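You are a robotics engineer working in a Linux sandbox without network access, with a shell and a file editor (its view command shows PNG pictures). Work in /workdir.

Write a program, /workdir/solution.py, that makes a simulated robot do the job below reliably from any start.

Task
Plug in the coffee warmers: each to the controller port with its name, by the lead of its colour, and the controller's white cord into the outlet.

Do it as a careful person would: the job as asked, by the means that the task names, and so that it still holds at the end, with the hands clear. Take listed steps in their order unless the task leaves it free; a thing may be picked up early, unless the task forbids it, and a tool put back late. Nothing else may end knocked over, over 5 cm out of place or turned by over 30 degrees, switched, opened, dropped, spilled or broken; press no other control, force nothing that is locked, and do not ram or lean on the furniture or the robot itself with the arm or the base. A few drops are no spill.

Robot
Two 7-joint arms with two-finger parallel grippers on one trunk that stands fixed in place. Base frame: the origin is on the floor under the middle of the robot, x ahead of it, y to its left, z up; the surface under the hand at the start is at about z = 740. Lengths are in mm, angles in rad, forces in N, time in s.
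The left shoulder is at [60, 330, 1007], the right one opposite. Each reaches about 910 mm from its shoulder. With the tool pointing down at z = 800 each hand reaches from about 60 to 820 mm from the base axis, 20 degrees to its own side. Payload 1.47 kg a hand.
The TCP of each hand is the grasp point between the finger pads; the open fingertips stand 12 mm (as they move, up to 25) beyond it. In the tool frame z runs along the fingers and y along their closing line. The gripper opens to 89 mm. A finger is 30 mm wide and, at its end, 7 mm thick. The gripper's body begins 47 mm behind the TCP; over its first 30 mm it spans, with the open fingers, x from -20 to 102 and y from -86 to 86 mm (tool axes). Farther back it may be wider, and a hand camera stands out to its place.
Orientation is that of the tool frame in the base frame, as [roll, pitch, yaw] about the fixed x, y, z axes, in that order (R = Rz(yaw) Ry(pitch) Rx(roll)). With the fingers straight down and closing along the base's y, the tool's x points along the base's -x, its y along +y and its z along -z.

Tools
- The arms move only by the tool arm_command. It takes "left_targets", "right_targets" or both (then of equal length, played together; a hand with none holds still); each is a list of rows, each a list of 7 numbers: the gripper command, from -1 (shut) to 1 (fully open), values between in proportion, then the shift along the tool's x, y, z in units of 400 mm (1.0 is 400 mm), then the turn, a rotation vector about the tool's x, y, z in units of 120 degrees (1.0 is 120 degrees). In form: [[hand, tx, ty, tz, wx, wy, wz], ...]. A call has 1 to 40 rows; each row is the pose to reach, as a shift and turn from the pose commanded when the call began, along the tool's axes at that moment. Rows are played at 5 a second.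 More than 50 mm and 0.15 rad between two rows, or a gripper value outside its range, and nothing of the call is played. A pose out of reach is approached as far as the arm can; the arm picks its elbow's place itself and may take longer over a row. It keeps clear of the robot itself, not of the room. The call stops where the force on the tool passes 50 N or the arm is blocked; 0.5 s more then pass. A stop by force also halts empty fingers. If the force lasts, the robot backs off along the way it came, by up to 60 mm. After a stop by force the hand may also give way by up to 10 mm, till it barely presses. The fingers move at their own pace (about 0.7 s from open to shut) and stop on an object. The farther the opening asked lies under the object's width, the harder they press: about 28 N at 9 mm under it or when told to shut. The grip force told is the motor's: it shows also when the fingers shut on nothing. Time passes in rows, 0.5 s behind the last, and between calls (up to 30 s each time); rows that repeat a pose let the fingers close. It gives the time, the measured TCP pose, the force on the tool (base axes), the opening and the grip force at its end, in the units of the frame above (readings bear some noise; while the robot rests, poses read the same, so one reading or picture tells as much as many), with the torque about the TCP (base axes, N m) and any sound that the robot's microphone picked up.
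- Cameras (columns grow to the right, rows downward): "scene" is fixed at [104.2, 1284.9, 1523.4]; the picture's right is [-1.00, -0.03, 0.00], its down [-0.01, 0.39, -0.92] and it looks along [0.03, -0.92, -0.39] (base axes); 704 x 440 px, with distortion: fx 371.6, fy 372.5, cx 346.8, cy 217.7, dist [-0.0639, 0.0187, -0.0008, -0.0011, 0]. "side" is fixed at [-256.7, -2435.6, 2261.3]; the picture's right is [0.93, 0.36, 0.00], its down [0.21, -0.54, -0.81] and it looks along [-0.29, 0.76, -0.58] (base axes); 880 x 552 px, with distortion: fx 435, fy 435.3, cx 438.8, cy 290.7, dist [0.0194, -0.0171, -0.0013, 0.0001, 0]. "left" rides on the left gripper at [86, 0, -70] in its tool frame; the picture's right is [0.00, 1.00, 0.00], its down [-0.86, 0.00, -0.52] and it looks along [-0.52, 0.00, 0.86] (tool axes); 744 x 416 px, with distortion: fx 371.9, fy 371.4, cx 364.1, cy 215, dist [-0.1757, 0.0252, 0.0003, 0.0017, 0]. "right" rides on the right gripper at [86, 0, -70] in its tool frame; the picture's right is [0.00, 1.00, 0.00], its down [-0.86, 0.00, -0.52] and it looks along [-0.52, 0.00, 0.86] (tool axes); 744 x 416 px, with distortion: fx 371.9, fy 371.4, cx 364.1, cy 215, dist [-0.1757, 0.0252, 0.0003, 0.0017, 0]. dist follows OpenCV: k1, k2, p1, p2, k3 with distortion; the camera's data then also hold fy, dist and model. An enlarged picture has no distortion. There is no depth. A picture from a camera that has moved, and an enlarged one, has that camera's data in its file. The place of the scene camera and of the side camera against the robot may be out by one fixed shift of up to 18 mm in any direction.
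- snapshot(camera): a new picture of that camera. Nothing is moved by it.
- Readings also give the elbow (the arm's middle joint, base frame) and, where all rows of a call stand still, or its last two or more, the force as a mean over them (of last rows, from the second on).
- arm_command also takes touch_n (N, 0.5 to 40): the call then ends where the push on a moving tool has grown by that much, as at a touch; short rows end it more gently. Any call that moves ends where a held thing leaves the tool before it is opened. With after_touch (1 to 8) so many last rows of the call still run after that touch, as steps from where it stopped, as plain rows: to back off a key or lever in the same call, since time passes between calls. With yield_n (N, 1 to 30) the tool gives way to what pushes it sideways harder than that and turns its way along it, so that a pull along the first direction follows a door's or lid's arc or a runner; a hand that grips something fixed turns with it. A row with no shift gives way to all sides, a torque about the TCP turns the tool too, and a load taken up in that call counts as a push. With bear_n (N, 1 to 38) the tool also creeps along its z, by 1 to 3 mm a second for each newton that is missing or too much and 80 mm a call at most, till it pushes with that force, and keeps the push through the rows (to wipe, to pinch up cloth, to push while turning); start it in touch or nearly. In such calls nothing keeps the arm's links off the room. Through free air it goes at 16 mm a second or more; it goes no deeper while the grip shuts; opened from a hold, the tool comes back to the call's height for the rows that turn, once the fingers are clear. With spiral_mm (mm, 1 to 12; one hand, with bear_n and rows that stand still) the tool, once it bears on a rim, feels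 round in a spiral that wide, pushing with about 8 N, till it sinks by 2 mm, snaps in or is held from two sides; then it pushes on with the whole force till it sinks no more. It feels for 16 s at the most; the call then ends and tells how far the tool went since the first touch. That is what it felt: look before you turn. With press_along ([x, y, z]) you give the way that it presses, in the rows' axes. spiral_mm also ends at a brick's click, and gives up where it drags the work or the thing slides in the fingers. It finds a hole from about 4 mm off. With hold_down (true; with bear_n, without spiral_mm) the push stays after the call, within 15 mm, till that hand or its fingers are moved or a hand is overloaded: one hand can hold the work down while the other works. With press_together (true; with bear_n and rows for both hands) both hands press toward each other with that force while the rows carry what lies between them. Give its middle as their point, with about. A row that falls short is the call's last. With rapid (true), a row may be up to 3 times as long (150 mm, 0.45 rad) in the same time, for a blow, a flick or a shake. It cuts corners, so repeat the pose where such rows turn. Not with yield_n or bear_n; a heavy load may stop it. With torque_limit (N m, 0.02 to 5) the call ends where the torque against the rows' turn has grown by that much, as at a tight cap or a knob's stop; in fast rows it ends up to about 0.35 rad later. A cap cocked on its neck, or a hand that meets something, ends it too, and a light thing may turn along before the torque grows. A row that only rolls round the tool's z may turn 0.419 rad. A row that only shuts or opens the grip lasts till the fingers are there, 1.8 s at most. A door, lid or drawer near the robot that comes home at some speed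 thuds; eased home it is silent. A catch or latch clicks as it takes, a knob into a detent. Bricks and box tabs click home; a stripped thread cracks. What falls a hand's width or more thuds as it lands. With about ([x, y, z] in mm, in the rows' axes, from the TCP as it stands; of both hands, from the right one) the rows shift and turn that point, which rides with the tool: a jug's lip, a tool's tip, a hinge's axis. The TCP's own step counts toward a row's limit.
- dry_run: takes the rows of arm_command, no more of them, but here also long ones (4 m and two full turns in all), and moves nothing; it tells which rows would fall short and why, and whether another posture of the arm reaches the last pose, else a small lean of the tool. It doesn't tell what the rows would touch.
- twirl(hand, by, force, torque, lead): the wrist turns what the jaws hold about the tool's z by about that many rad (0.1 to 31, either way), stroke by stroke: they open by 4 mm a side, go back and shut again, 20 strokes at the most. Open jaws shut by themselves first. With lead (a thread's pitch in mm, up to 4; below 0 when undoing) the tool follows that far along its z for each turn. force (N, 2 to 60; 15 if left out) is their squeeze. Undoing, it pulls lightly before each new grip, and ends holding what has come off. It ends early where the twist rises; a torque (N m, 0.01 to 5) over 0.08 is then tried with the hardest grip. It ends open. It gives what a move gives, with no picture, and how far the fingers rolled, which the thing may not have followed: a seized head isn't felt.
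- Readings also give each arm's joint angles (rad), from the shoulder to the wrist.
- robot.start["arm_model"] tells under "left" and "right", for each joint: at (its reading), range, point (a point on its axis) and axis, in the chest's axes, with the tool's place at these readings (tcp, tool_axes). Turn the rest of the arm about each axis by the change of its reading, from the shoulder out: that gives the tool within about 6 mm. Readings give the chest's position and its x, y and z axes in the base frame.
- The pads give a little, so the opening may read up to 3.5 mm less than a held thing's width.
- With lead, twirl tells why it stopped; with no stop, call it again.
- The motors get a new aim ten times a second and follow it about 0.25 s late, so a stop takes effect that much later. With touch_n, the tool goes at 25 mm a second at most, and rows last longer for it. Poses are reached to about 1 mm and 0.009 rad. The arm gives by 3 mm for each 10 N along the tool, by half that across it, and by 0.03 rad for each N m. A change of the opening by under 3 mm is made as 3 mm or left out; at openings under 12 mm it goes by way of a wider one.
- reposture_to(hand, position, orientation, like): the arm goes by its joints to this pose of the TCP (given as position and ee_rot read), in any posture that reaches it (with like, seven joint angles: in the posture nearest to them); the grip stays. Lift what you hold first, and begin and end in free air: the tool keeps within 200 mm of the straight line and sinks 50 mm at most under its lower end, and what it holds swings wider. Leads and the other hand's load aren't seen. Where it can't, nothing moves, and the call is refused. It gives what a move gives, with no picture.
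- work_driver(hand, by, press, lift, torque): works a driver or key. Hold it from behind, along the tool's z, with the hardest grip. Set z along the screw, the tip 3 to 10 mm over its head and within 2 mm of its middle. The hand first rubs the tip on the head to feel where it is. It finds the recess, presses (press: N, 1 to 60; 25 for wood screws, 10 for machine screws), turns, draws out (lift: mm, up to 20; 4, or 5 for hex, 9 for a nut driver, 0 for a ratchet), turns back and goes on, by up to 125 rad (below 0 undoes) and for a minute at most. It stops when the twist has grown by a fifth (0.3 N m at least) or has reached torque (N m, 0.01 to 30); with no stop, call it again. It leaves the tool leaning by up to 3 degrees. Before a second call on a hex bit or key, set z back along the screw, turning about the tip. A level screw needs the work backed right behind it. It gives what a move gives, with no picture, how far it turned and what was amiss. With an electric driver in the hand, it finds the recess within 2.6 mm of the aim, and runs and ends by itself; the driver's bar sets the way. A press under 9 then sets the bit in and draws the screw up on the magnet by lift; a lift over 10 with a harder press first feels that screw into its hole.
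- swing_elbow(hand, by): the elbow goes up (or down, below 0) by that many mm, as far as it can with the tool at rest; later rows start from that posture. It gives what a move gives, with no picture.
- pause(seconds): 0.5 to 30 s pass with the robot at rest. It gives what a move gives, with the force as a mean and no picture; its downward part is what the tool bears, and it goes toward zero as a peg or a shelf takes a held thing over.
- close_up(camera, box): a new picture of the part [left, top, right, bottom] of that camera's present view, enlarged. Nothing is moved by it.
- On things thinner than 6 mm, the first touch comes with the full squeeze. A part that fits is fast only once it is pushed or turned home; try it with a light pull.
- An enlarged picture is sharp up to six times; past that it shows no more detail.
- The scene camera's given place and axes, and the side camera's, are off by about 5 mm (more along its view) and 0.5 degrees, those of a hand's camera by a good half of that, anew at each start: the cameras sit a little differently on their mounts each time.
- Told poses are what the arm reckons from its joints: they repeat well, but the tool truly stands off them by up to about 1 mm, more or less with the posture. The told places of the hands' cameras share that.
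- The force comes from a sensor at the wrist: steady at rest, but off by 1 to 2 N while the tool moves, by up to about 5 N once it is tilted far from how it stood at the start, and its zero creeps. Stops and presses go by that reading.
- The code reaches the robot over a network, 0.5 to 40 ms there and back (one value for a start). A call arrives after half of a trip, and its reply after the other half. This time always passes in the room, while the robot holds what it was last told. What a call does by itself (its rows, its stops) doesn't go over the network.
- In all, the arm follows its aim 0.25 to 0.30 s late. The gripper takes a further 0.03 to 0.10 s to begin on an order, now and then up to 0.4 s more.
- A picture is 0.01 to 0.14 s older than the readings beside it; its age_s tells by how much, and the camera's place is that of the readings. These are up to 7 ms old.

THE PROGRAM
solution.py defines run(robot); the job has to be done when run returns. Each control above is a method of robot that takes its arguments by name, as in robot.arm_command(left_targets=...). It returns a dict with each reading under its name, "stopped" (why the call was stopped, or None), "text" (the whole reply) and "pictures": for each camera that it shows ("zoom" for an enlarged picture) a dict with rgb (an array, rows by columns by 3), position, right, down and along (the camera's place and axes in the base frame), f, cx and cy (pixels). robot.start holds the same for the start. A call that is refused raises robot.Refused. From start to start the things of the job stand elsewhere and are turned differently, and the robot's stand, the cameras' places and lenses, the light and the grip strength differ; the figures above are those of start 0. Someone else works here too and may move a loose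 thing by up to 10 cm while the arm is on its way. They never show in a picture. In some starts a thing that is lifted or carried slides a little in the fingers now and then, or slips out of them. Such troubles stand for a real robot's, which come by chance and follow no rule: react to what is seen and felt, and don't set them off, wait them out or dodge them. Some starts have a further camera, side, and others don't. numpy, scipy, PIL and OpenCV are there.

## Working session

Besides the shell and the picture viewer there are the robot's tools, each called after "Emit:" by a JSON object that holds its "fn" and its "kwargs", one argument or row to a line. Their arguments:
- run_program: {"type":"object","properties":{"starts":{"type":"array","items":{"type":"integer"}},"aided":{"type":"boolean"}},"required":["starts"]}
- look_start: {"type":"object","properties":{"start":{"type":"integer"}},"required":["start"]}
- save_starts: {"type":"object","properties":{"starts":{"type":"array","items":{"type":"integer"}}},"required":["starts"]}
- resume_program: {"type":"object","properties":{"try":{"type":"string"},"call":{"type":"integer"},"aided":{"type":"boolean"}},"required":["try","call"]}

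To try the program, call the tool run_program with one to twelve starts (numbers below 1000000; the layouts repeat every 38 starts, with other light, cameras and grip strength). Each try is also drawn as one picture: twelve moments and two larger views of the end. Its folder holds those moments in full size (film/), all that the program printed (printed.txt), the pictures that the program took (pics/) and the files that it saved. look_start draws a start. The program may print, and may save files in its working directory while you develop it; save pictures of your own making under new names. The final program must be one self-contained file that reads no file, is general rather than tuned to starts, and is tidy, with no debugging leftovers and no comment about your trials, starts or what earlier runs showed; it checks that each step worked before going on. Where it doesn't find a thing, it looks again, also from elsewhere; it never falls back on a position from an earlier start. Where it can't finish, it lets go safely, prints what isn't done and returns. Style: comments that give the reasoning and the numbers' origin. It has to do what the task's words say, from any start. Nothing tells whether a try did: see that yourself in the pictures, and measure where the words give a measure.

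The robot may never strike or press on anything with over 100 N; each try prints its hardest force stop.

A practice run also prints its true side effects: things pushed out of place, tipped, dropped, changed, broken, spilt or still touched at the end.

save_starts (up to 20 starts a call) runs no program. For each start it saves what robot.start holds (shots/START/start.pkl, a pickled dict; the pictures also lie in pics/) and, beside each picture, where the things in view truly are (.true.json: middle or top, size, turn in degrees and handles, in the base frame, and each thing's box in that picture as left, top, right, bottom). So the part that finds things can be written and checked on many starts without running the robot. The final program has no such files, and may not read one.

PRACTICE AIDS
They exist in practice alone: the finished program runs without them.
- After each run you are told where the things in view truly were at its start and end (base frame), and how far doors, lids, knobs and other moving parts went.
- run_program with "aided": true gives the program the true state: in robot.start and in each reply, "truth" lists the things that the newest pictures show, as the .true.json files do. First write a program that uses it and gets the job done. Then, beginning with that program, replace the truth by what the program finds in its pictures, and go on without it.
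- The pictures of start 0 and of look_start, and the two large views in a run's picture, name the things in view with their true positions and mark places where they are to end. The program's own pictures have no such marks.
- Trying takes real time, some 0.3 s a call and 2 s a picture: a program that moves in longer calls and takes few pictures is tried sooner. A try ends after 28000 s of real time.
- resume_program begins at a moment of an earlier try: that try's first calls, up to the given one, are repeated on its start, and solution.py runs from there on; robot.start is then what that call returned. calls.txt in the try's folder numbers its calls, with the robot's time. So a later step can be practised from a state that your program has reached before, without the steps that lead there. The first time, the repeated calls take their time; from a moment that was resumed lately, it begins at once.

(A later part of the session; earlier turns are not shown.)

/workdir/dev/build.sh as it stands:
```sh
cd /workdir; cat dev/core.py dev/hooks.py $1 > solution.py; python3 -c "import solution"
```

```bash
cd /workdir && sed -n 820,1300p dev/core.py
```

```text
    # Picking up

    def stance(self, hand, middle, yaw, opening, most_lean):
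        """Tool angles for gripping across `yaw` at a point of the table, or None.

        By the devices the knuckles need room, so the hand leans away from them
        as little as will do.  It keeps 3 mm clear.
        """
        yaw = hand.wrist_yaw(middle, yaw)
        if yaw is None:
            return None
        away = -np.sign(np.sin(np.radians(yaw - self.row.yaw)))
        for lean in np.arange(0, most_lean + 0.1, 2.5):
            angles = np.array([yaw, 0, away * lean])
            position = self.grip_position(middle, angles, opening)
            corners = position + hand_corners(opening) @ tool_axes(angles).T
            if self.row.gap(corners).min() > 3 and hand.reaches(position + 50 * Z, angles):
                return angles
        return None

    def grip_position(self, middle, angles, opening):
        """The TCP with `middle` halfway between the fingers and their tips down on the table."""
        frame = tool_axes(angles)
        lowest = (hand_corners(opening) @ frame.T)[:, 2].min()
        return middle + frame[:, 2] * (self.table - lowest - middle[2]) / frame[2, 2]

    def hover(self, hand, middle, angles, opening):
        """Look from 50 mm above a grip, where the fingers hide nothing of it."""
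        self.make_way(hand)
        hand.opening = opening
        hand.travel(self.grip_position(middle, angles, opening) + 50 * Z, angles)
        return Plan(hand.look(), self.row, middle, (200, 200), middle[2] - self.table)

    def touch_down(self, hand, position, angles):
        """Lower the fingertips till they touch; returns how far above `position` that was."""
        hand.settle(position + 18 * Z, angles)
        hand.shift(-21 * Z, step=1.0, touch_n=3)
        return hand.position[2] - position[2]

    def pick_up(self, hand, plug, flipped=False):
        """Grip a plug that lies on the table.  Returns it as then seen, or None if it is hemmed in."""
        kind = plug.kind
        opening = kind.width + (6 if kind is BARREL else 10)
        # Leaning by more than 15 degrees, the pads would not reach round a barrel plug.
        most_lean = 15 if kind is BARREL else 0
        back = kind.length / 2 if flipped else GRIP_BACK
        angles = self.stance(hand, plug.point(-back), plug.yaw + 180 * flipped, opening, most_lean)
        if angles is None:
            return None
        plan = self.hover(hand, plug.point(-back), angles, opening)
        seen = [p for p in plan.plugs(plug.colour) if np.linalg.norm(p.front - plug.front) < 40]
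        plug = self.confirm(hand, seen[0]) if seen else None
        if plug is None:
            raise Setback("the plug is no longer there")
        middle = plug.point(-back)
        angles = self.stance(hand, middle, plug.yaw + 180 * flipped, opening, most_lean)
        if angles is None or plan.crowded(plug.colour, middle, plug.yaw, kind.width, opening):
            return None
        if self.touch_down(hand, self.grip_position(middle, angles, opening), angles) > 3:
            raise Setback("the fingers came down on something")
        # A leaning hand's lower finger rises as it shuts; the hand sinks by as much.
        sink = (opening - kind.width) / 2 * abs(np.sin(np.radians(angles[2])))
        hand.opening = 0
        hand.play([(-sink * Z @ hand.axes, np.zeros(3))] * 5)
        if abs(hand.width - kind.width) > 2.5:
            raise Setback(f"the fingers shut to {hand.width} mm on the {plug.colour} plug")
        return plug

    def lift(self, hand, height):
        """Raise what is held by `height`, and draw back to where the hand can turn (85 mm from the row)."""
        hand.move(hand.position + 12 * Z, step=6)
        back = max(85 - self.row.gap(hand.position), 0)
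        hand.move(hand.position + (height - 12) * Z - back * self.row.inward, step=15)

    def let_go(self, hand):
        """Open enough to leave a plug without stirring its neighbours, and rise clear."""
        hand.grip(min(max(hand.width, hand.opening) + 12, OPEN))
        hand.shift(30 * Z)

    # Making a plug fit to be picked up

    def free_spot(self, plan, socket, plug, yaw):
        """Where a plug's front may be laid: clear of other things, near by, within its lead's length."""
        room = cv2.distanceTransform(np.uint8(~plan.others(plug.colour)), cv2.DIST_L2, 5)
        spots = plug.front + grid(np.arange(-220, 121, 10), np.arange(-200, 201, 10), [0])
        body = spots[:, None] + np.arange(-70, 11, 10)[:, None] * axes(yaw)[:, 0]
        moved = np.linalg.norm(spots - plug.front, axis=1)
        score = np.minimum(plan.at(room, body).min(1), 40) - 0.06 * moved
        score -= 0.5 * np.maximum(110 - self.row.gap(body).min(1), 0) + np.maximum(350 - body[..., 0].min(1), 0)
        score -= np.maximum(np.linalg.norm((spots - socket.hand.shoulder)[:, :2], axis=1) - 620, 0)
        # Toward the cord it always has slack; the other way it might tug at the far end.
        score -= 0.3 * np.maximum((spots - plug.front) @ axes(plug.yaw)[:, 0], 0)
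        return spots[score.argmax()]

    def lay_down(self, hand, position, angles):
        hand.move(np.append(position[:2], hand.position[2]), angles, step=20)
        hand.shift((self.table + TIPS + 1 - hand.position[2]) * Z, step=4, touch_n=4)
        self.let_go(hand)

    def draw_out(self, socket, plug, plan):
        """Move a hemmed-in plug by its cord, taken where that lies free.  Returns whether it could."""
        hand, opening = socket.hand, 18.0
        for point, yaw in plan.cord(plug):
            point[2] = self.table + 3
            angles = self.stance(hand, point, yaw, opening, 0)
            if angles is None:
                angles = self.stance(hand, point, yaw + 180, opening, 0)
            if angles is not None and not plan.crowded(plug.colour, point, yaw, 6, opening + 3):
                break
        else:
            return False
        near = self.hover(hand, point, angles, opening)
        zone = point + grid(np.arange(-15, 16), np.arange(-9, 10), [0]) @ axes(yaw).T
        own = near.at(near.masks[plug.colour], zone)
        if own.sum() < 60:
            raise Setback(f"the {plug.colour} cord is no longer there")
        self.touch_down(hand, self.grip_position(zone[own].mean(0), angles, opening), angles)
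        hand.grip(0)
        if not 1 < hand.width < 10:
            raise Setback(f"the fingers shut to {hand.width} mm on the {plug.colour} cord")
        goal = hand.position + self.free_spot(plan, socket, plug, plug.yaw) - plug.front
        self.lift(hand, min(25 + 0.6 * np.linalg.norm(point - plug.front), 110))
        self.lay_down(hand, goal, angles)
        return True

    def hook(self, socket, plug, plan):
        """Sweep a plug away from the devices with shut fingers, slanted in behind it or its cord.

        At 40 degrees only the fingertips come near the wall.  Their lower edge
        then stands 15 mm from it; a plug needs 13 mm more, a cord 5 mm.
        """
        hand = socket.hand
        body = plug.point(-plug.kind.length / 2)
        holds = [(body, 13.0)] + [(point, 5.0) for point, _ in plan.cord(plug)[3:]]
        point, room = next((h for h in holds if self.row.gap(h[0]) > 15 + h[1]),
                           max(holds, key=lambda h: self.row.gap(h[0]) - h[1]))
        angles = np.array([self.row.yaw + 90 * hand.side, 0, -40 * hand.side])
        frame = tool_axes(angles)
        edge = point + (self.row.gap(point) - max(self.row.gap(point) - room - 6, 15)) * self.row.inward
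        edge[2] = self.table
        position = edge - frame @ [0, FINGER * hand.side, TIPS]
        self.make_way(hand)
        hand.opening = 0
        hand.travel(position + 40 * Z - 15 * self.row.inward, angles)
        self.touch_down(hand, position, angles)
        hand.shift(0.7 * Z)
        far = max(56, self.row.gap(point) + 12) if point is body else self.row.gap(point) + 35
        hand.shift(-(far - room - self.row.gap(edge)) * self.row.inward, step=4)
        hand.shift(20 * Z + 4 * self.row.inward)

    def turn_round(self, socket, plug, plan):
        """Turn a plug that points where the wrist cannot follow, gripping it the other way round."""
        hand = socket.hand
        plug = self.pick_up(hand, plug, flipped=True)
        if plug is None:
            return False
        # Of the turns that the wrist can make, the one that leaves the plug best for the next grip.
        turns = [t for t in range(-150, 151, 10) if hand.wrist_yaw(hand.position, hand.angles[0] + t, 15) is not None
                 and abs(hand.wrist_yaw(hand.position, hand.angles[0] + t) - hand.angles[0] - t) < 1]
        turn = min(turns, key=lambda t: abs(wrap(plug.yaw + t - 60 * hand.side)) + 0.2 * abs(t))
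        goal = self.free_spot(plan, socket, plug, plug.yaw + turn) - plug.kind.length / 2 * axes(plug.yaw + turn)[:, 0]
        self.lift(hand, 30)
        self.lay_down(hand, goal, (hand.angles[0] + turn, 0, 0))
        return True

    # Plugging in

    def in_hand(self, hand, kind, front, pitch):
        """Where the held plug's front now is in the tool frame, and its pitch against the hand."""
        if abs(hand.width - kind.width) > 2.5:
            raise Setback("the plug has left the fingers")
        frame = hand.axes @ tool_axes((0, 0, 0)) @ axes(0, pitch)
        place = hand.position + hand.axes @ (front * [1, 0, 1])  # the fingers centre it
        view = hand.look_closely(place - (kind.length / 2 + 2) * frame[:, 0], 62)
        offset, strength = fit_from_behind(view, kind.held, kind.cord, place, frame, [3.5, 0.3, 3.5, 7])
        if strength < PLAIN:
            raise Setback("the held plug was not made out")
        return (place + frame @ offset[:3] - hand.position) @ hand.axes, pitch + offset[3]

    def aim(self, socket, front, pitch):
        """The tool pose at which a held plug's pins just reach the socket; `front` is in the tool frame."""
        hand, kind = socket.hand, socket.kind
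        pins = front + tool_axes((0, 0, 0)) @ axes(0, pitch)[:, 0] * kind.pins
        # Leaning toward the device, the hand would soon touch it; the socket takes up the rest.
        tilt = max(-pitch, -3)
        # A round plug may be rolled, which brings the wrist nearer to its shoulder.
        for roll in range(0, 31 if kind is BARREL else 1, 5):
            angles = np.array([self.row.yaw, tilt, -roll * hand.side])
            position = socket.place - tool_axes(angles) @ pins
            if hand.reaches(position + kind.pins * self.row.inward, angles):
                break
        return position, angles

    def push_home(self, socket, mouth, angles):
        """Push till the plug snaps in; at the TCP's place `mouth` its pins just reach the socket.

        Returns how deep the hand got.  The arm gives like a spring of 2.5 N a mm
        and dips as it does, so each step also sets the hand upright again and
        yields to what the socket pushes sideways.
        """
        hand, inward, pins = socket.hand, self.row.inward, socket.kind.pins
        hand.sounds, rest = "", hand.force

        def step(ahead):
            force = hand.force - rest
            give = np.clip(0.15 * (force - force @ inward * inward), -1, 1) + 0.15 * ahead * Z
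            upright = Rotation.from_matrix(tool_axes(angles) @ hand.axes.T).as_rotvec(degrees=True)
            return hand.shift(ahead * inward + give, step=1.5, turn=0.7 * upright)

        hand.shift(((mouth - hand.position) @ inward + pins) * inward, step=1.0, touch_n=4)
        for _ in range(30):
            depth, push = (hand.position - mouth) @ inward, (rest - hand.force) @ inward
            print(f"    push {push:.1f} depth {depth:.1f} side {np.round((hand.force - rest)[1:], 1)} {np.round((hand.position - mouth)[1:], 1)} tilt {hand.angles[1]:.1f} {hand.sounds}")
            # Plugs take up to 35 N.  Deeper than the pins are long, the plug is sliding in the fingers.
            if "snap" in hand.sounds or push > (41 if depth > 2.5 else 14) or depth > pins + 3 or step(2.0):
                break
        for _ in range(6):
            push = (rest - hand.force) @ inward
            if push < 2:
                break
            step(-push / 3.2)
        return depth

    def insert(self, socket, plug, plan):
        """Carry the plug that has just been gripped to the socket and push it home."""
        hand, kind, inward = socket.hand, socket.kind, self.row.inward
        front, pitch = (plug.front - hand.position) @ hand.axes, 0.0
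        self.lift(hand, 55)
        mouth, angles = self.aim(socket, front * [1, 0, 1], pitch)
        hand.move(np.append((mouth - 45 * inward)[:2], hand.position[2]), angles, step=25)
        # Should the pins miss, they are tried a little to each side.
        for miss in (0 * Z, 1.5 * Z, -2 * Z, 2 * Y, -2 * Y):
            hand.move(mouth - 22 * inward, angles, step=10)
            front, pitch = self.in_hand(hand, kind, front, pitch)
            print(f"    held at {np.round(front, 1)} pitch {pitch:.1f}")
            # It has to stand out of the fingers (15 mm), lie well between their tips and about level.
            if -front[0] < 17.5 or front[2] > TIPS - 1 or not -14 < pitch < (9 if kind is BARREL else 5):
                break
            mouth, angles = self.aim(socket, front, pitch)
            hand.settle(mouth + miss - 4 * inward, angles)
            if self.push_home(socket, mouth + miss, angles) > 2.5 or "snap" in hand.sounds:
                self.let_go(hand)
                return
            hand.shift(-5 * inward)
        goal = self.free_spot(plan, socket, Plug(plug.colour, socket.place - 110 * inward, 0), 0) - GRIP_BACK * X
        self.lay_down(hand, goal, (self.row.yaw, 0, 0))
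        raise Setback(f"the {plug.colour} plug did not go in and was laid down")

    def standoff(self, socket):
        """How far the plug in this socket still stands out, or None if there is none."""
        kind, frame = socket.kind, axes(self.row.yaw)
        guess = socket.place - kind.pins / 3 * self.row.inward
        view = self.study(socket.hand, socket.place - 20 * self.row.inward, 70)
        if kind is BARREL:
            shoulder = view.project(guess + np.arange(-30, -18)[:, None] * self.row.inward)
            there = np.median(sample(view.tint(socket.colour), shoulder[None])) > 15
        else:
            there = fit_outlet(view, self.row, socket.place) is None
        if not there:
            return None
        offset, _ = fit_from_behind(view, kind.seated, kind.cord, guess, frame, [kind.pins / 2, 0.7, 0.7, 2])
        # The camera looks down at 45 degrees, so a plug that seems high seems as much farther in.
        out = kind.pins / 3 - offset[0] - offset[2]
        print(f"    standoff {out:.1f}")
        return out

    def press_home(self, socket, out):
        """Push a plug that stands `out` mm out by its shoulder, the fingers astride its relief.

        This takes no friction, so it works where the plug has slid in the grip.
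        """
        hand, kind, inward = socket.hand, socket.kind, self.row.inward
        mouth, angles = self.aim(socket, np.array([-kind.length - 15, 0, TIPS - kind.width / 2 - 2]), 0)
        start = mouth + (kind.pins - out - 3) * inward
        hand.opening = kind.width + 14
        hand.move(start + 40 * Z, angles)
        hand.settle(start, angles)
        hand.grip(kind.neck + 1)
        self.push_home(socket, mouth, angles)
        hand.shift(-2 * inward)
        self.let_go(hand)

    def check(self, socket):
        """See whether this socket's plug is home, and press it home if it is only part of the way in."""
        out = self.standoff(socket)
        for _ in range(2):
            if out is not None and out > 1.8:
                self.press_home(socket, out)
                out = self.standoff(socket)
        socket.filled = out is not None and out <= 1.8

    # The order of work

    def hemmed(self, plug, plan):
        return plan.crowded(plug.colour, plug.point(-GRIP_BACK), plug.yaw, plug.kind.width, plug.kind.width + 3)

    def cramped(self, plug):
        """Whether a plug lies along the devices with too little room for even a leaning hand."""
        return self.row.gap(plug.point(-GRIP_BACK)) < 20 + 27 * abs(np.sin(np.radians(plug.yaw - self.row.yaw)))

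    def rank(self, socket, plugs, plan):
        """Sorts the sockets so that no cord comes to lie on a plug that is still loose.

        Cords hang from the sockets toward the middle of the row, so the inner ones come first.
        """
        partner = self.partner(socket)
        toward = np.sign(partner.place[1] - socket.place[1]) if partner else 0
        covers = any(-35 < toward * (p.point(-GRIP_BACK)[1] - socket.place[1]) < 200 and self.row.gap(p.front) < 190
                     for s, p in plugs.items() if s is not socket)
        return (socket.tries // 3, not self.cramped(plugs[socket]), self.hemmed(plugs[socket], plan), covers,
                socket.hand.side * socket.place[1])

    def work_on(self, sockets):
        """One step toward filling one of these sockets, which all belong to one hand."""
        socket, plug, plan = self.search(sockets)
        hand, hemmed = socket.hand, self.hemmed(plug, plan)
        socket.tries += 1
        print(f"{socket}: {plug.colour} plug at {np.round(plug.front[:2])}, heading {plug.yaw:.0f}", hemmed, self.cramped(plug))
        if not hemmed and not self.cramped(plug):
            if hand.wrist_yaw(plug.front, plug.yaw) is None:
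                if self.turn_round(socket, plug, plan):
                    return
            elif held := self.pick_up(hand, plug):
                self.insert(socket, held, plan)
                self.check(socket)
                return
        if self.row.gap(plug.point(-GRIP_BACK)) < 52 and not hemmed or not self.draw_out(socket, plug, plan):
            self.hook(socket, plug, plan)

    def recover(self, hand):
        if hand.opening == 0 and hand.width > 1:
            if self.row.gap(hand.position) > 50:
                hand.shift((self.table + TIPS - hand.position[2]) * Z, step=4, touch_n=4)
            self.let_go(hand)

    def fill(self, sockets):
        while True:
            todo = [s for s in sockets if not s.filled and s.tries < 8]
            if not todo:
                return
            try:
                self.work_on(todo)
            except Setback as setback:
                print(f"  setback: {setback}")
                self.recover(todo[0].hand)

    def run(self):
        self.survey()
        for device in ("controller", "warmer", "outlet"):
            self.fill([s for s in self.sockets if s.device == device])
        for hand in (self.right, self.left):
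            self.park(hand)
        for socket in self.sockets:
            if not socket.filled:
                print(f"not done: {socket}")


def run(robot):
    Job(robot).run()
```

```bash
cd /workdir && cat dev/hooks.py && cat dev/an.py && ls runs | tail -30 && cat dev/resume.py
```

```text
# ======================= DEV HOOKS =======================
import pickle as _pk, time as _tm, traceback as _tb
_run = run
_LOG = []
_STATE = {}
_STATES = {}
_BASE = [0]
class _Proxy:
    def __init__(s, robot):
        s._r = robot; s.start = robot.start; s.Refused = robot.Refused
        _LOG.append(('start', {}, _pack(robot.start)))
    def __getattr__(s, name):
        f = getattr(s._r, name)
        def call(**kw):
            r = f(**kw); _LOG.append((name, kw, _pack(r)))
            if r.get('truth'): _STATE['truth'] = r['truth']
            if r.get('stopped') and 'touch_n' not in kw: print('    [stopped]', _n(), r['stopped'])
            for l in r['text'].splitlines():
                if l.startswith('heard') and 'snap' not in l: print('    [', _n(), l, ']')
            return r
        return call
def _pack(r):
    d = dict(r); d['pictures'] = {}
    for k, p in r.get('pictures', {}).items():
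        q = dict(p); q['rgb'] = cv2.imencode('.png', p['rgb'])[1]; d['pictures'][k] = q
    return d
def _n(): return _BASE[0] + len(_LOG) - 1
def _truth(kind, front, frame):
    ts = [t for t in _STATE.get('truth', []) if 'plug' in t['name']]
    c = front + frame[:, 0] * (-15.7 if kind is BARREL else -13)
    if not ts: return ''
    t = min(ts, key=lambda t: np.linalg.norm(c - t['centre']))
    return f"err {np.round((c - t['centre']) @ frame, 1)} tilt {t['tilt']}"
_fp = fit_lying
def fit_lying(view, plug):
    p, met = _fp(view, plug)
    print(f'    [lying {_n()}] {np.round(p.front,1)} yaw {p.yaw:.1f} pitch {p.pitch:.1f} met {met:.2f}', _truth(p.kind, p.front, axes(p.yaw, p.pitch)))
    return p, met
_fb = fit_from_behind
def fit_from_behind(view, layers, cord, front, frame, spread):
    o, st = _fb(view, layers, cord, front, frame, spread); kind = BARREL if cord is BARREL.cord else MAINS
    print(f'    [behind {_n()}] {np.round(o,1)} strength {st:.2f}', _truth(kind, front + frame @ o[:3], frame @ axes(0, o[3])))
    return o, st
for _name in ('draw_out', 'hook', 'turn_round', 'press_home', 'lay_down'):
    if hasattr(Job, _name):
        def _w(s, *a, _f=getattr(Job, _name), _m=_name, **k):
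            print(f'    [{_m} {_n()}]'); return _f(s, *a, **k)
        setattr(Job, _name, _w)
_sv = Job.survey
def _survey(s):
    _sv(s)
    print('[cal]', np.round(s.left.camera_shift, 1), np.round(s.right.camera_shift, 1), 'row', np.round(s.row.origin, 1), round(s.row.yaw, 2), 'call', len(_LOG)-1)
    print('[sockets]', ' '.join(f'{k.colour[0]}{k.device[0]}{np.round(k.place,1)}' for k in s.sockets))
Job.survey = _survey
_td = Job.touch_down
def _touch(s, hand, p, a):
    h = _td(s, hand, p, a); print(f'    [touch {_n()}] {h:.1f} angles {np.round(a,1)}'); return h
Job.touch_down = _touch
_wo = Job.work_on
def _snap(s):
    return dict(row=(s.row.origin.tolist(), s.row.yaw),
        sockets=[(k.colour, k.device, k.place.tolist(), k.hand.name, k.filled) for k in s.sockets],
        hands={h.name: dict(camera_shift=h.camera_shift.tolist(), gains=np.array(h.gains, float).tolist(), opening=float(h.opening), angles=h.angles.tolist()) for h in (s.left, s.right)})
def _work(s, k):
    _STATES[_BASE[0] + len(_LOG)-1] = _snap(s)
    print(f'[call {_BASE[0] + len(_LOG)-1}]'); return _wo(s, k)
Job.work_on = _work
def run(robot):
    np.set_printoptions(suppress=True); t = _tm.process_time()
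    try: _run(_Proxy(robot))
    except Exception: print(_tb.format_exc())
    finally:
        _pk.dump(_LOG, open('log.pkl', 'wb')); _pk.dump(_STATES, open('states.pkl', 'wb')); print('[cpu]', round(_tm.process_time() - t), 'pics', sum(len(l[2]['pictures']) for l in _LOG))
_run2 = run
def run(robot):
    import builtins, io
    buf = io.StringIO(); real = builtins.print
    def _p(*a, **k): real(*a, **k, file=buf)
    globals()['print'] = _p
    try: _run2(robot)
    finally:
        open('trace.txt', 'w').write(buf.getvalue())
        lines = [l for l in buf.getvalue().splitlines() if any(w in l for w in ('setback', 'not done', 'Error', 'stopped', 'heard: p', 'heard: t', 'refused', '[cpu', '[hook', '[draw', '[turn', '[press'))]
        real('\n'.join(l[:130] for l in lines[-12:]))
import sys, pickle, cv2, numpy as np
sys.path.insert(0,'/workdir/dev')
from core import *
import core
from montage import montage
np.set_printoptions(suppress=True, precision=2, linewidth=200)
def load(run):
    import glob
    f=glob.glob(f'/workdir/runs/{run}*/log.pkl')[0] if not run.endswith('.pkl') else run
    return pickle.load(open(f,'rb'))
def pic(log,i):
    k,p=next(iter(log[i][2]['pictures'].items()))
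    q=dict(p); q['rgb']=cv2.imdecode(p['rgb'],1); return q
def pose(log,i,name):
    while f'{name}_position' not in log[i][2]: i-=1
    r=log[i][2]
    return np.array(r[f'{name}_position'],float), Rotation.from_euler('xyz',r[f'{name}_ee_rot']).as_matrix()
def camname(log,i): return log[i][1]['camera']
def bgr(view): return cv2.cvtColor(np.clip(view.rgb,0,255).astype(np.uint8),cv2.COLOR_RGB2BGR)
def draw(im,view,solids,col=(0,0,255)):
    for s in solids:
        h=cv2.convexHull(view.project(s).astype(np.float32))
        cv2.polylines(im,[np.int32(h*16)],True,col,1,cv2.LINE_AA,4)
def drawplug(im,view,p,col=(0,0,255)):
    draw(im,view,placed(p.kind.parts,p.front,axes(p.yaw,p.pitch)),col)
def truths(log,i,colour):
    return [t for t in log[i][2].get('truth',[]) if 'plug' in t['name'] and colour in t['name']]
def show(log,ids,out,cols=3,scale=1.0):
    montage([cv2.cvtColor(pic(log,i)['rgb'],cv2.COLOR_RGB2BGR) for i in ids],cols,'/workdir/view/'+out,scale,[str(i) for i in ids])
002_start0
003_start0
004_start0
005_start0
006_start0
007_start0
008_start0
009_start0
010_start0
011_start0
011_start1
011_start9
012_start1
013_start1
013_start2
013_start3
013_start4
013_start5
013_start9
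"""usage: resume.py RUN CALL [extra.py] -> builds solution.py that goes on from that call"""
import sys, pickle, glob, os, numpy as np
run, call = sys.argv[1], int(sys.argv[2])
d = glob.glob(f'/workdir/runs/{run}*')[0]
st = pickle.load(open(d + '/states.pkl', 'rb'))
state = st[max([c for c in st if c <= call] or [min(st)])]
L = pickle.load(open(d + '/log.pkl', 'rb'))
s0 = L[0][2]
keep = dict(arm_model=s0['arm_model'], pics={k: dict(f=float(p['f']), cx=float(p['cx']), cy=float(p['cy'])) for k, p in s0['pictures'].items()},
            post={n: list(map(float, s0[f'{n}_joint angles'])) for n in ('left', 'right')})
def plain(o):
    if isinstance(o, dict): return {k: plain(v) for k, v in o.items()}
    if isinstance(o, (list, tuple, np.ndarray)): return [plain(v) for v in o]
    if isinstance(o, np.generic): return o.item()
    return o
txt = f'''
_RS = {plain(state)!r}
_RK = {plain(keep)!r}
_BASE[0] = {call}
_ji = Job.__init__
def _init(s, robot):
    robot.start = dict(robot.start, arm_model=_RK['arm_model'], pictures={{k: dict(v, rgb=np.zeros((416, 744, 3), np.uint8)) for k, v in _RK['pics'].items()}})
    _ji(s, robot)
    for h in (s.left, s.right):
        for k, v in _RS['hands'][h.name].items(): setattr(h, k, np.array(v) if isinstance(v, list) else v)
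        h.read(robot.start)
    s.row = Row(np.array(_RS['row'][0]), _RS['row'][1])
    s.sockets = [Socket(c, d, np.array(p), getattr(s, h), f) for c, d, p, h, f in _RS['sockets']]
Job.__init__ = _init
Job.survey = lambda s: None
'''
if len(sys.argv) > 3: txt += open(sys.argv[3]).read()
open('/tmp/_resume.py', 'w').write(txt)
os.system('sh /workdir/dev/build.sh /tmp/_resume.py')
print(os.path.basename(d), call)
```

```bash
cd /workdir && grep -v "push " runs/013_start4/trace.txt | cut -c1-220 | head -150
```

```text
[cal] [ 5.1  1.  -2. ] [1.6 0.1 1.3] row [699.5  78.  740.3] 0.07 call 47
[sockets] oc[ 699.7 -178.   779.7] ow[699.1 265.8 780.9] gc[700.1 -41.9 779.2] gw[699.2 426.1 780.9] bc[ 699.4 -110.   779.9] bw[699.3 105.8 781.1] wo[ 698.9 -324.7  809.5]
[call 47]
    [lying 52] [660.7 -51.7 746.3] yaw -89.7 pitch 0.0 met 0.86 err [-1.  -0.4  0.3] tilt 90
the controller's DECAF port: orange plug at [661. -52.], heading -90 False True
    [hook 52]
    [touch 56] 0.2 angles [-89.9   0.   40. ]
[call 59]
    [lying 64] [ 445.9 -232.9  745.9] yaw -100.2 pitch 0.6 met 0.93 err [ 0.5 -0.3 -0.3] tilt 90
the controller's REGULAR port: green plug at [ 446. -233.], heading -100 False False
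    [lying 68] [ 446.5 -231.9  746. ] yaw -100.1 pitch -1.2 met 0.96 err [-0.6  0.2  0.3] tilt 90
    [touch 70] -0.3 angles [-100.1    0.     0. ]
    [behind 76] [0.  0.1 1.2 1.1] strength 0.42 err [-1.   0.7  0.2] tilt 90
    held at [-22.1   0.1  17.9] pitch 1.1
    [behind 91] [1.3 0.2 0.8 0.1] strength 0.50 err [-0.4  0.2 -0. ] tilt 91
    standoff 1.1
[call 91]
    [lying 96] [ 632.3 -202.4  746.1] yaw -86.2 pitch 1.0 met 0.93 err [-0.3  0.3 -0.2] tilt 90
the controller's HOT WATER port: blue plug at [ 632. -202.], heading -86 False False
    [lying 100] [ 631.7 -201.5  746. ] yaw -85.9 pitch -2.0 met 0.96 err [-1.2 -0.3  0.5] tilt 90
    [touch 102] -0.3 angles [-85.9   0.    0. ]
    [behind 108] [1.3 0.1 2.2 3.5] strength 0.44 err [0.4 0.8 0.4] tilt 93
    held at [-23.3   0.1  17.1] pitch 3.5
    [behind 121] [ 1.8  0.   0.7 -0.2] strength 0.47 err [-1.7  0.   0.6] tilt 91
    standoff 0.7
[call 121]
    [lying 126] [637.4 -59.2 746.2] yaw -94.9 pitch 1.7 met 0.84 err [-0.4 -0.3 -0.3] tilt 90
the controller's DECAF port: orange plug at [637. -59.], heading -95 True False
    [draw_out 126]
    [hook 126]
  setback: the right hand fell short of [648. -45. 783.]
[call 129]
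  setback: the right hand fell short of [640. -42. 940.]
[call 130]
    [lying 135] [637.7 -59.3 746.1] yaw -94.5 pitch 1.8 met 0.84 err [-0.3 -0.1 -0.4] tilt 90
the controller's DECAF port: orange plug at [638. -59.], heading -94 True False
    [draw_out 135]
    [hook 135]
    [touch 141] 17.6 angles [-89.9   0.   40. ]
[call 144]
    [lying 149] [637.5 -60.4 746.3] yaw -94.0 pitch 1.6 met 0.84 err [-0.3  0.6 -0.2] tilt 90
the controller's DECAF port: orange plug at [638. -60.], heading -94 True False
    [draw_out 149]
    [hook 149]
    [touch 155] 17.9 angles [-89.9   0.   40. ]
    [ 156 heard: pop ]
[call 158]
    [lying 163] [634.2 -61.8 746. ] yaw -90.5 pitch 1.8 met 0.82 err [ 0.1  0.4 -0.4] tilt 90
the controller's DECAF port: orange plug at [634. -62.], heading -90 True False
    [draw_out 163]
    [touch 169] -0.4 angles [-86.5   0.    0. ]
    [lay_down 172]
[call 176]
    [lying 181] [524.3  27.3 746.1] yaw -87.5 pitch 2.2 met 0.92 err [-0.1 -0.4 -0.4] tilt 90
the controller's DECAF port: orange plug at [524.  27.], heading -88 False False
    [lying 185] [524.8  27.8 746.2] yaw -86.8 pitch -1.5 met 0.96 err [-0.5 -0.1  0.6] tilt 90
    [touch 188] -0.6 angles [-86.8   0.    0. ]
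    [behind 194] [0.6 0.1 0.7 1. ] strength 0.50 err [-0.2  0.7  0.4] tilt 90
    held at [-22.9   0.1  18.2] pitch 1.0
    [behind 209] [ 1.2  0.4  0.9 -0.8] strength 0.56 err [-0.9  0.4  0.8] tilt 90
    standoff 1.1
[call 209]
    [lying 216] [560.8 416.2 746. ] yaw 81.0 pitch 1.7 met 0.94 err [-0.4  0.6 -0.5] tilt 90
the warmer's REGULAR port: green plug at [561. 416.], heading 81 False False
    [lying 220] [561.1 415.9 746.2] yaw 80.2 pitch -1.8 met 0.98 err [-0.7  0.5  0.6] tilt 90
    [touch 222] 0.0 angles [80.2  0.  -0. ]
    [behind 228] [0.6 0.5 1.1 0.1] strength 0.44 err [-0.3  0.5  0.6] tilt 90
    held at [-22.5   0.5  18.4] pitch 0.1
    [behind 243] [ 2.  -0.5 -0.2 -0.8] strength 0.42 err [-1.7  0.5  0.9] tilt 90
    standoff 1.4
[call 243]
    [lying 248] [610.3 447.3 746.1] yaw 75.6 pitch 0.4 met 0.94 err [-0.   0.6 -0. ] tilt 90
the warmer's HOT WATER port: blue plug at [610. 447.], heading 76 True False
    [draw_out 248]
    [touch 253] 0.0 angles [67.6  0.  -0. ]
    [lay_down 256]
[call 260]
    [lying 265] [623.8 396.9 745.8] yaw 74.7 pitch 1.4 met 0.94 err [-0.3  0.3 -0.6] tilt 90
the warmer's DECAF port: orange plug at [624. 397.], heading 75 False False
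    [lying 269] [623.9 396.8 746.4] yaw 73.9 pitch -1.7 met 0.97 err [-0.4  0.3  0.9] tilt 90
    [touch 273] -0.2 angles [73.9  0.  -0. ]
    [behind 279] [0.9 0.4 0.6 0.4] strength 0.48 err [ 0.8  0.4 -0.3] tilt 90
    held at [-22.8   0.4  18.6] pitch 0.4
    [behind 293] [ 2.4 -0.1 -0.1 -1.5] strength 0.44 err [-1.3  0.6  1.1] tilt 90
    standoff 0.9
[call 293]
    [lying 298] [612.1 426.  746. ] yaw 46.1 pitch -0.7 met 0.92 err [-0.8  0.3  0.2] tilt 90
the warmer's HOT WATER port: blue plug at [612. 426.], heading 46 True False
    [draw_out 298]
    [hook 298]
    [touch 303] 9.2 angles [ 90.1   0.  -40. ]
[call 306]
    [lying 311] [611.8 426.9 746.2] yaw 48.9 pitch -0.7 met 0.93 err [-0.3  0.4  0.4] tilt 90
the warmer's HOT WATER port: blue plug at [612. 427.], heading 49 True False
    [draw_out 311]
    [hook 311]
    [touch 316] 3.7 angles [ 90.1   0.  -40. ]
[call 319]
    [lying 324] [592.8 438.  746.3] yaw 64.9 pitch 0.1 met 0.92 err [-0.6  0.6  0.3] tilt 90
the warmer's HOT WATER port: blue plug at [593. 438.], heading 65 False False
    [lying 328] [593.3 437.9 746.8] yaw 64.8 pitch -1.7 met 0.97 err [-0.5  0.2  1.2] tilt 90
    [touch 332] 0.2 angles [64.8  0.  -0. ]
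    [behind 338] [1.6 0.2 2.2 4.4] strength 0.45 err [0.2 1.  0. ] tilt 94
    held at [-24.6   0.2  16.8] pitch 4.4
    [behind 355] [ 1.5 -0.4 -0.3  0.1] strength 0.42 err [-2.1  0.4  1.8] tilt 92
    standoff 2.0
    [press_home 355]
    [behind 380] [5.  0.7 0.6 2.7] strength 0.37 err [0.5 0.5 1. ] tilt 89
    standoff -2.5
[call 380]
    [lying 387] [ 600.2 -344.3  755.8] yaw -0.9 pitch 1.6 met 0.97 err [-0.8 -0.1  1.4] tilt 90
the outlet: white plug at [ 600. -344.], heading -1 False False
    [lying 391] [ 598.9 -343.9  755.1] yaw -1.2 pitch -0.6 met 0.85 err [-2.1  0.4  1.2] tilt 90
    [touch 393] -1.2 angles [-1.2  0.   0. ]
    [behind 399] [ 1.9  0.1 -0.9 -0. ] strength 0.41 err [-0.7  0.3 -0.1] tilt 90
    held at [-23.8   0.1  11. ] pitch -0.0
    [behind 416] [4.7 0.  1.2 0.5] strength 0.31 err [-2.   0.3  1.7] tilt 90
    standoff 0.7
[cpu] 16 pics 78
```

```bash
cd /workdir && grep -v "push " runs/013_start5/trace.txt | cut -c1-200 | head -170
```

```text
[cal] [-1.7 -2.1 -1.6] [-0.6 -0.4  1.9] row [650.   77.1 740.1] 0.17 call 47
[sockets] oc[ 650.4 -178.7  779.8] ow[649.4 265.2 780.4] gc[651.2 -43.2 779.5] gw[649.1 425.  780.5] bc[ 650.6 -110.8  780. ] bw[649.6 105.1 780.6] wo[ 650.2 -325.7  808.8]
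[call 47]
    [lying 52] [ 421.7 -262.3  745.8] yaw -88.7 pitch -0.1 met 0.91 err [ 2.6  0.3 -0.2] tilt 90
the controller's REGULAR port: green plug at [ 422. -262.], heading -89 False False
    [lying 56] [ 420.8 -259.5  745.7] yaw -88.8 pitch -1.5 met 0.98 err [-0.2 -0.5  0.1] tilt 90
    [touch 58] -0.2 angles [-88.8   0.    0. ]
    [behind 64] [ 0.2 -0.   1.3  0.7] strength 0.39 err [-0.5 -0.4  0.6] tilt 90
    held at [-22.3  -0.   18.1] pitch 0.7
    [behind 82] [0.6 1.  0.5 0.6] strength 0.44 err [-0.  -0.3 -0.1] tilt 91
    standoff 2.0
    [press_home 82]
    [behind 111] [ 1.9  0.8  0.5 -1.5] strength 0.41 err [ 0.3 -0.4  0.5] tilt 89
    standoff 0.7
[call 111]
    [lying 116] [ 512.9 -195.8  746.1] yaw -94.1 pitch 1.8 met 0.96 err [ 2.1  1.1 -0.5] tilt 90
the controller's HOT WATER port: blue plug at [ 513. -196.], heading -94 False False
    [lying 120] [ 511.5 -192.5  746.1] yaw -93.7 pitch -1.7 met 0.96 err [-1.1 -0.5  0.5] tilt 90
    [touch 124] -0.2 angles [-93.7   0.    0. ]
    [behind 130] [ 0.7 -0.1  0.8  0.9] strength 0.42 err [-0.3 -0.8  0.3] tilt 90
    held at [-23.1  -0.1  18.4] pitch 0.9
    [behind 148] [ 2.5 -0.1  0.6 -0.9] strength 0.45 err [-0.9 -1.   0.8] tilt 90
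    standoff 0.1
[call 148]
    [lying 153] [ 339.8 -178.3  746.4] yaw -100.2 pitch 1.8 met 0.93 err [ 0.8  0.7 -0.1] tilt 90
the controller's DECAF port: orange plug at [ 340. -178.], heading -100 False False
    [lying 157] [ 338.3 -175.7  746.1] yaw -100.4 pitch -2.0 met 0.98 err [-1.6 -1.2  0.6] tilt 90
    [touch 161] -0.2 angles [-100.4    0.     0. ]
    [behind 167] [ 1.2 -0.   0.9  0.8] strength 0.45 err [ 0.1 -0.8  0.4] tilt 90
    held at [-22.4  -0.   18.2] pitch 0.8
    [behind 183] [ 1.4  0.3  0.7 -1.2] strength 0.48 err [-1.  -0.5  0.8] tilt 89
    standoff 1.0
[call 183]
    [lying 190] [550.4 459.1 746.2] yaw 86.9 pitch 0.7 met 0.93 err [-1.6 -0.7  0.1] tilt 90
the warmer's HOT WATER port: blue plug at [550. 459.], heading 87 False False
    [lying 194] [550.3 460.2 746.4] yaw 86.6 pitch -1.3 met 0.96 err [-0.5 -0.4  0.7] tilt 90
    [touch 196] -0.0 angles [86.6  0.  -0. ]
    [behind 202] [-0.1 -0.2  0.4  0.4] strength 0.43 err [-0.2 -0.4 -0.2] tilt 90
    held at [-21.6  -0.2  18.6] pitch 0.4
    [behind 221] [ 2.6 -0.3 -0.5 -1.3] strength 0.45 err [-0.6 -0.3  0.5] tilt 90
    standoff 1.0
[call 221]
    [lying 226] [466.5 380.4 746. ] yaw 76.8 pitch -0.5 met 0.94 err [-0.9 -0.1  0.1] tilt 90
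the warmer's DECAF port: orange plug at [466. 380.], heading 77 False False
    [lying 230] [466.7 381.5 746.4] yaw 76.9 pitch -1.5 met 0.96 err [ 0.3 -0.1  0.8] tilt 90
    [touch 233] -0.1 angles [76.9  0.  -0. ]
    [behind 239] [ 0.3 -0.   0.   0.3] strength 0.48 err [ 0.8  0.6 -0.1] tilt 90
    held at [-22.1  -0.   18.9] pitch 0.3
    [behind 255] [ 2.4 -0.4 -0.2 -1. ] strength 0.45 err [-1.1 -0.3  0.4] tilt 90
    standoff 1.0
[call 255]
    [lying 260] [401.2 400.1 745.8] yaw 102.6 pitch -0.5 met 0.93 err [-1.3 -0.4 -0.1] tilt 90
the warmer's REGULAR port: green plug at [401. 400.], heading 103 False False
    [lying 264] [401.2 401.9 745.7] yaw 102.6 pitch -1.1 met 0.96 err [ 0.4 -0.8  0. ] tilt 90
    [draw_out 264]
    [touch 271] -0.1 angles [102.6   0.   -0. ]
    [lay_down 274]
[call 278]
    [lying 283] [439.1 401.1 745.7] yaw 105.9 pitch -1.0 met 0.92 err [-2.   0.1 -0.1] tilt 90
the warmer's REGULAR port: green plug at [439. 401.], heading 106 False False
    [lying 287] [439.  402.7 746.2] yaw 106.0 pitch -1.4 met 0.96 err [-0.5 -0.2  0.5] tilt 90
    [draw_out 287]
    [touch 294] -0.2 angles [103.9   0.   -0. ]
    [lay_down 297]
[call 301]
    [lying 306] [479.3 401.4 745.8] yaw 106.2 pitch -1.1 met 0.91 err [-1.8 -0.2  0.1] tilt 90
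the warmer's REGULAR port: green plug at [479. 401.], heading 106 False False
    [lying 310] [479.5 403.5 746.1] yaw 106.3 pitch -1.0 met 0.96 err [ 0.2 -1.   0.4] tilt 90
    [draw_out 310]
    [touch 317] -0.1 angles [102.9   0.   -0. ]
    [lay_down 320]
[call 324]
    [lying 329] [521.6 415.1 745.7] yaw 100.7 pitch -0.9 met 0.93 err [-1.4 -0.2 -0.1] tilt 90
the warmer's REGULAR port: green plug at [522. 415.], heading 101 False False
    [lying 333] [521.6 416.8 746.4] yaw 101.0 pitch -0.9 met 0.96 err [ 0.3 -0.7  0.6] tilt 90
    [draw_out 333]
    [touch 339] -0.3 angles [98.1  0.  -0. ]
    [lay_down 342]
[call 346]
    [lying 351] [488.4 415.  745.9] yaw 90.7 pitch 2.0 met 0.94 err [-0.8 -0.6 -0.6] tilt 90
the warmer's REGULAR port: green plug at [488. 415.], heading 91 False False
    [lying 355] [488.6 416.3 746.1] yaw 90.2 pitch -1.0 met 0.97 err [ 0.6 -0.7  0.4] tilt 90
    [draw_out 355]
    [touch 362] 0.1 angles [87.4  0.  -0. ]
    [lay_down 365]
[call 369]
    [lying 374] [530.1 415.4 746. ] yaw 89.0 pitch 1.6 met 0.94 err [-1.3 -0.8 -0.4] tilt 90
the warmer's REGULAR port: green plug at [530. 415.], heading 89 False False
    [lying 378] [530.5 416.7 746.1] yaw 88.4 pitch -1.3 met 0.97 err [ 0.1 -1.1  0.5] tilt 90
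    [draw_out 378]
    [touch 385] -0.0 angles [85.  0. -0.]
    [lay_down 388]
[call 392]
    [lying 397] [499.4 410.8 746. ] yaw 74.8 pitch 1.8 met 0.93 err [-1.2 -0.6 -0.4] tilt 90
the warmer's REGULAR port: green plug at [499. 411.], heading 75 False False
    [lying 401] [499.4 411.9 745.9] yaw 74.4 pitch -1.4 met 0.97 err [-0.2 -0.2  0.3] tilt 90
    [draw_out 401]
    [touch 407] -0.0 angles [72.8  0.  -0. ]
    [lay_down 410]
[call 414]
    [lying 419] [458.3 421.5 745.9] yaw 77.0 pitch 1.9 met 0.93 err [-0.6 -0.9 -0.6] tilt 90
the warmer's REGULAR port: green plug at [458. 422.], heading 77 False False
    [lying 423] [458.4 422.7 746. ] yaw 76.6 pitch -1.6 met 0.97 err [ 0.6 -0.7  0.5] tilt 90
    [draw_out 423]
    [touch 429] -0.0 angles [76.3  0.  -0. ]
    [lay_down 432]
[call 436]
    [lying 443] [ 541.9 -333.   755.8] yaw -6.3 pitch 1.8 met 0.97 err [ 0.3 -2.6  1.4] tilt 90
the outlet: white plug at [ 542. -333.], heading -6 False False
    [lying 447] [ 540.2 -331.2  755.1] yaw -6.3 pitch 0.4 met 0.85 err [-1.6 -1.   1.1] tilt 90
    [touch 449] -0.9 angles [-6.3  0.   0. ]
    [behind 455] [ 1.6 -0.1 -1.5  0.4] strength 0.37 err [-0.2 -1.1 -0.2] tilt 90
    held at [-23.1  -0.1  11.3] pitch 0.4
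    [behind 478] [5.  0.  1.1 0.6] strength 0.26 err [-1.5 -0.8  0.7] tilt 90
    standoff 0.6
not done: the warmer's REGULAR port
[cpu] 16 pics 94
```

```bash
cd /workdir && grep -v "push " runs/013_start2/trace.txt | cut -c1-200 | head -170
```

```text
[cal] [-3.3  2.   0.7] [ 1.3 -0.2 -0.5] row [649.7 127.7 740. ] 0.06 call 51
[sockets] oc[ 649.6 -127.7  779.7] ow[649.3 315.  780.3] gc[650.4   8.3 779.4] gw[649.3 475.  780.2] bc[649.7 -59.7 779.9] bw[649.7 155.  780.3] wo[ 649.1 -274.7  809.1]
[call 51]
    [lying 56] [ 613.3 -106.3  745.3] yaw -90.8 pitch 3.2 met 0.98 err [-1.4 -0.5 -1.5] tilt 90
the controller's REGULAR port: green plug at [ 613. -106.], heading -91 False True
    [hook 56]
    [touch 62] 0.3 angles [-89.9   0.   40. ]
[call 65]
    [lying 70] [ 583.3 -104.3  745.7] yaw -101.7 pitch 2.2 met 0.94 err [-2.  -0.9 -0.9] tilt 90
the controller's REGULAR port: green plug at [ 583. -104.], heading -102 False False
    [lying 74] [ 584.4 -105.4  745.4] yaw -100.6 pitch -1.3 met 0.78 err [-1.1  0.1 -0.2] tilt 90
    [draw_out 74]
    [hook 74]
    [touch 79] 3.2 angles [-89.9   0.   40. ]
[call 82]
    [lying 87] [ 560.  -147.4  745.7] yaw -88.0 pitch 0.8 met 0.93 err [-1.3 -0.5 -0.5] tilt 90
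the controller's HOT WATER port: blue plug at [ 560. -147.], heading -88 False False
    [lying 91] [ 560.3 -147.8  745.9] yaw -87.6 pitch -2.3 met 0.96 err [-0.9 -0.3  0.5] tilt 90
    [draw_out 91]
    [touch 99] 0.2 angles [-84.   0.   0.]
    [lay_down 102]
[call 106]
    [lying 111] [ 567.  -101.5  745.3] yaw -104.1 pitch -0.8 met 0.93 err [-1.6 -0.6 -0.5] tilt 90
the controller's REGULAR port: green plug at [ 567. -102.], heading -104 False False
    [lying 115] [ 568.  -102.4  745.6] yaw -104.3 pitch -1.0 met 0.84 err [-1.   0.6 -0.2] tilt 90
    [draw_out 115]
    [hook 115]
    [touch 121] 3.9 angles [-89.9   0.   40. ]
[call 124]
    [lying 129] [ 444.1 -148.2  745.6] yaw -88.8 pitch 0.9 met 0.93 err [-1.5 -0.2 -0.6] tilt 90
the controller's HOT WATER port: blue plug at [ 444. -148.], heading -89 False False
    [lying 133] [ 445.3 -148.3  745.8] yaw -88.6 pitch -2.2 met 1.00 err [-1.4  0.9  0.3] tilt 90
    [touch 135] 0.2 angles [-88.6   0.    0. ]
    [behind 141] [ 0.8 -0.1  1.3  0.9] strength 0.43 err [ 0.1 -0.3  0. ] tilt 90
    held at [-23.1  -0.1  18.3] pitch 0.9
    [behind 157] [ 1.6  0.3  0.4 -1.3] strength 0.48 err [-1.6  0.6  0.7] tilt 90
    standoff 1.1
[call 157]
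    [lying 162] [494.6 -98.8 745.6] yaw -86.5 pitch 2.1 met 0.95 err [-0.9 -0.3 -0.9] tilt 90
the controller's DECAF port: orange plug at [495. -99.], heading -86 False False
    [lying 166] [495.5 -98.8 745.7] yaw -85.9 pitch -1.7 met 0.96 err [-0.8  0.4  0.2] tilt 90
    [touch 168] 0.3 angles [-85.9   0.    0. ]
    [behind 174] [1.  0.  1.4 0.3] strength 0.51 err [0.  0.3 0.2] tilt 90
    held at [-23.    0.   18.5] pitch 0.3
    [behind 190] [ 2.4  0.3  0.7 -0.2] strength 0.56 err [-1.8  0.6  0.4] tilt 91
    standoff 0.0
[call 190]
    [lying 195] [546.1 -96.4 745.9] yaw -115.3 pitch 1.9 met 0.76 err [-0.7 -0.5 -0.6] tilt 90
the controller's REGULAR port: green plug at [546. -96.], heading -115 True False
    [draw_out 195]
    [hook 195]
    [touch 199] 5.3 angles [-89.9   0.   40. ]
[call 202]
    [lying 207] [531.1 -96.1 745.4] yaw -115.5 pitch 2.0 met 0.85 err [-0.9 -0.6 -1.1] tilt 90
the controller's REGULAR port: green plug at [531. -96.], heading -116 True False
    [draw_out 207]
    [touch 212] 0.1 angles [61.2  0.  -0. ]
    [lay_down 215]
[call 219]
    [lying 224] [429.2 -34.3 745.4] yaw -81.9 pitch 2.3 met 0.93 err [-1.4 -0.8 -1.2] tilt 90
the controller's REGULAR port: green plug at [429. -34.], heading -82 False False
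    [lying 228] [430.4 -34.1 745.5] yaw -81.7 pitch -1.8 met 0.96 err [-1.4  0.3 -0.1] tilt 90
    [touch 230] 0.1 angles [-81.7   0.    0. ]
    [behind 236] [0.5 0.2 1.4 0.8] strength 0.43 err [-0.4 -0.1  1. ] tilt 90
    held at [-23.    0.2  18.4] pitch 0.8
    [behind 252] [ 2.1  0.6  0.6 -0. ] strength 0.47 err [-1.3  0.8  0.1] tilt 91
    standoff 0.4
[call 252]
    [lying 259] [604.5 542.9 745.5] yaw 94.4 pitch 0.2 met 0.92 err [-1.8 -0.6 -0.6] tilt 90
the warmer's REGULAR port: green plug at [605. 543.], heading 94 False True
    [hook 259]
    [touch 264] 0.2 angles [ 90.1   0.  -40. ]
[call 267]
    [lying 272] [572.3 456.9 745.6] yaw 76.5 pitch 0.8 met 0.92 err [-1.2 -0.9 -0.6] tilt 90
the warmer's HOT WATER port: blue plug at [572. 457.], heading 76 False False
    [lying 276] [572.1 457.8 745.8] yaw 76.1 pitch -1.4 met 0.96 err [-0.3 -0.5  0.2] tilt 90
    [touch 280] -0.1 angles [76.1  0.  -0. ]
    [behind 286] [0.6 0.4 0.4 0.5] strength 0.41 err [ 0.2  0.7 -0.4] tilt 90
    held at [-22.4   0.4  18.9] pitch 0.5
    [behind 305] [ 2.7 -0.1 -0.2 -1.2] strength 0.42 err [-1.5 -0.2  0.4] tilt 90
    standoff 0.7
[call 305]
    [lying 310] [458.  430.7 745.8] yaw 91.0 pitch 1.7 met 0.94 err [-1.  -0.2 -0.7] tilt 90
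the warmer's DECAF port: orange plug at [458. 431.], heading 91 False False
    [lying 314] [458.  431.2 745.8] yaw 90.6 pitch -1.4 met 0.97 err [-0.5 -0.2  0.2] tilt 90
    [touch 316] -0.2 angles [90.6  0.  -0. ]
    [behind 322] [1.2 0.1 0.2 0.5] strength 0.48 err [ 0.5  0.3 -0.1] tilt 90
    held at [-22.7   0.1  19.1] pitch 0.5
    [behind 336] [ 1.5  0.1 -0.1 -2.1] strength 0.43 err [-1.   0.1  0.8] tilt 89
    standoff 1.7
[call 336]
    [lying 341] [587.1 540.5 745.5] yaw 89.9 pitch 0.3 met 0.93 err [-2.2 -0.  -0.5] tilt 90
the warmer's REGULAR port: green plug at [587. 541.], heading 90 False False
    [lying 345] [587.  541.8 745.5] yaw 89.6 pitch -1.2 met 0.95 err [-0.9  0.1 -0.2] tilt 90
    [draw_out 345]
    [touch 352] -0.3 angles [63.9  0.  -0. ]
    [lay_down 355]
[call 359]
    [lying 364] [582.9 530.6 745.5] yaw 63.7 pitch -0.9 met 0.92 err [-1.4 -0.7 -0.2] tilt 90
the warmer's REGULAR port: green plug at [583. 531.], heading 64 False False
    [lying 368] [583.  531.9 745.5] yaw 63.9 pitch -1.6 met 0.97 err [-0.1 -0.2 -0.1] tilt 90
    [draw_out 368]
    [touch 376] -0.1 angles [65.1  0.  -0. ]
    [lay_down 379]
[call 383]
    [lying 388] [528.1 533.5 745.6] yaw 68.3 pitch -0.5 met 0.91 err [-1.8 -1.1 -0.3] tilt 90
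the warmer's REGULAR port: green plug at [528. 533.], heading 68 False False
    [lying 392] [527.9 534.4 745.4] yaw 68.3 pitch -1.5 met 0.96 err [-1.1 -0.5 -0.2] tilt 90
    [touch 396] -0.2 angles [68.3  0.  -0. ]
    [behind 402] [0.9 0.  2.2 2.7] strength 0.40 err [-0.6  0.6 -0.1] tilt 93
    held at [-22.5   0.   17.5] pitch 2.7
    [behind 420] [ 3.5 -0.4 -0.2 -1.1] strength 0.44 err [-1.  -0.4  0.3] tilt 90
    standoff -0.1
[call 420]
    [lying 427] [ 554.8 -274.4  755.7] yaw 3.9 pitch 1.7 met 0.98 err [-2.   1.8  1.4] tilt 90
the outlet: white plug at [ 555. -274.], heading 4 False False
    [lying 431] [ 554.4 -275.7  755.1] yaw 3.7 pitch -0.5 met 0.84 err [-2.6  0.6  1.2] tilt 90
    [touch 435] -0.8 angles [ 3.7  0.  -0. ]
    [behind 441] [  2.    0.2 -12.8  -0. ] strength 0.35 err [-1.   0.7 -0.6] tilt 90
    held at [-23.6   0.2  22.8] pitch -0.0
    [behind 461] [ 6.6 -0.2  1.   0.8] strength 0.28 err [-1.   0.1  1. ] tilt 91
    standoff -0.9
[cpu] 18 pics 92
```

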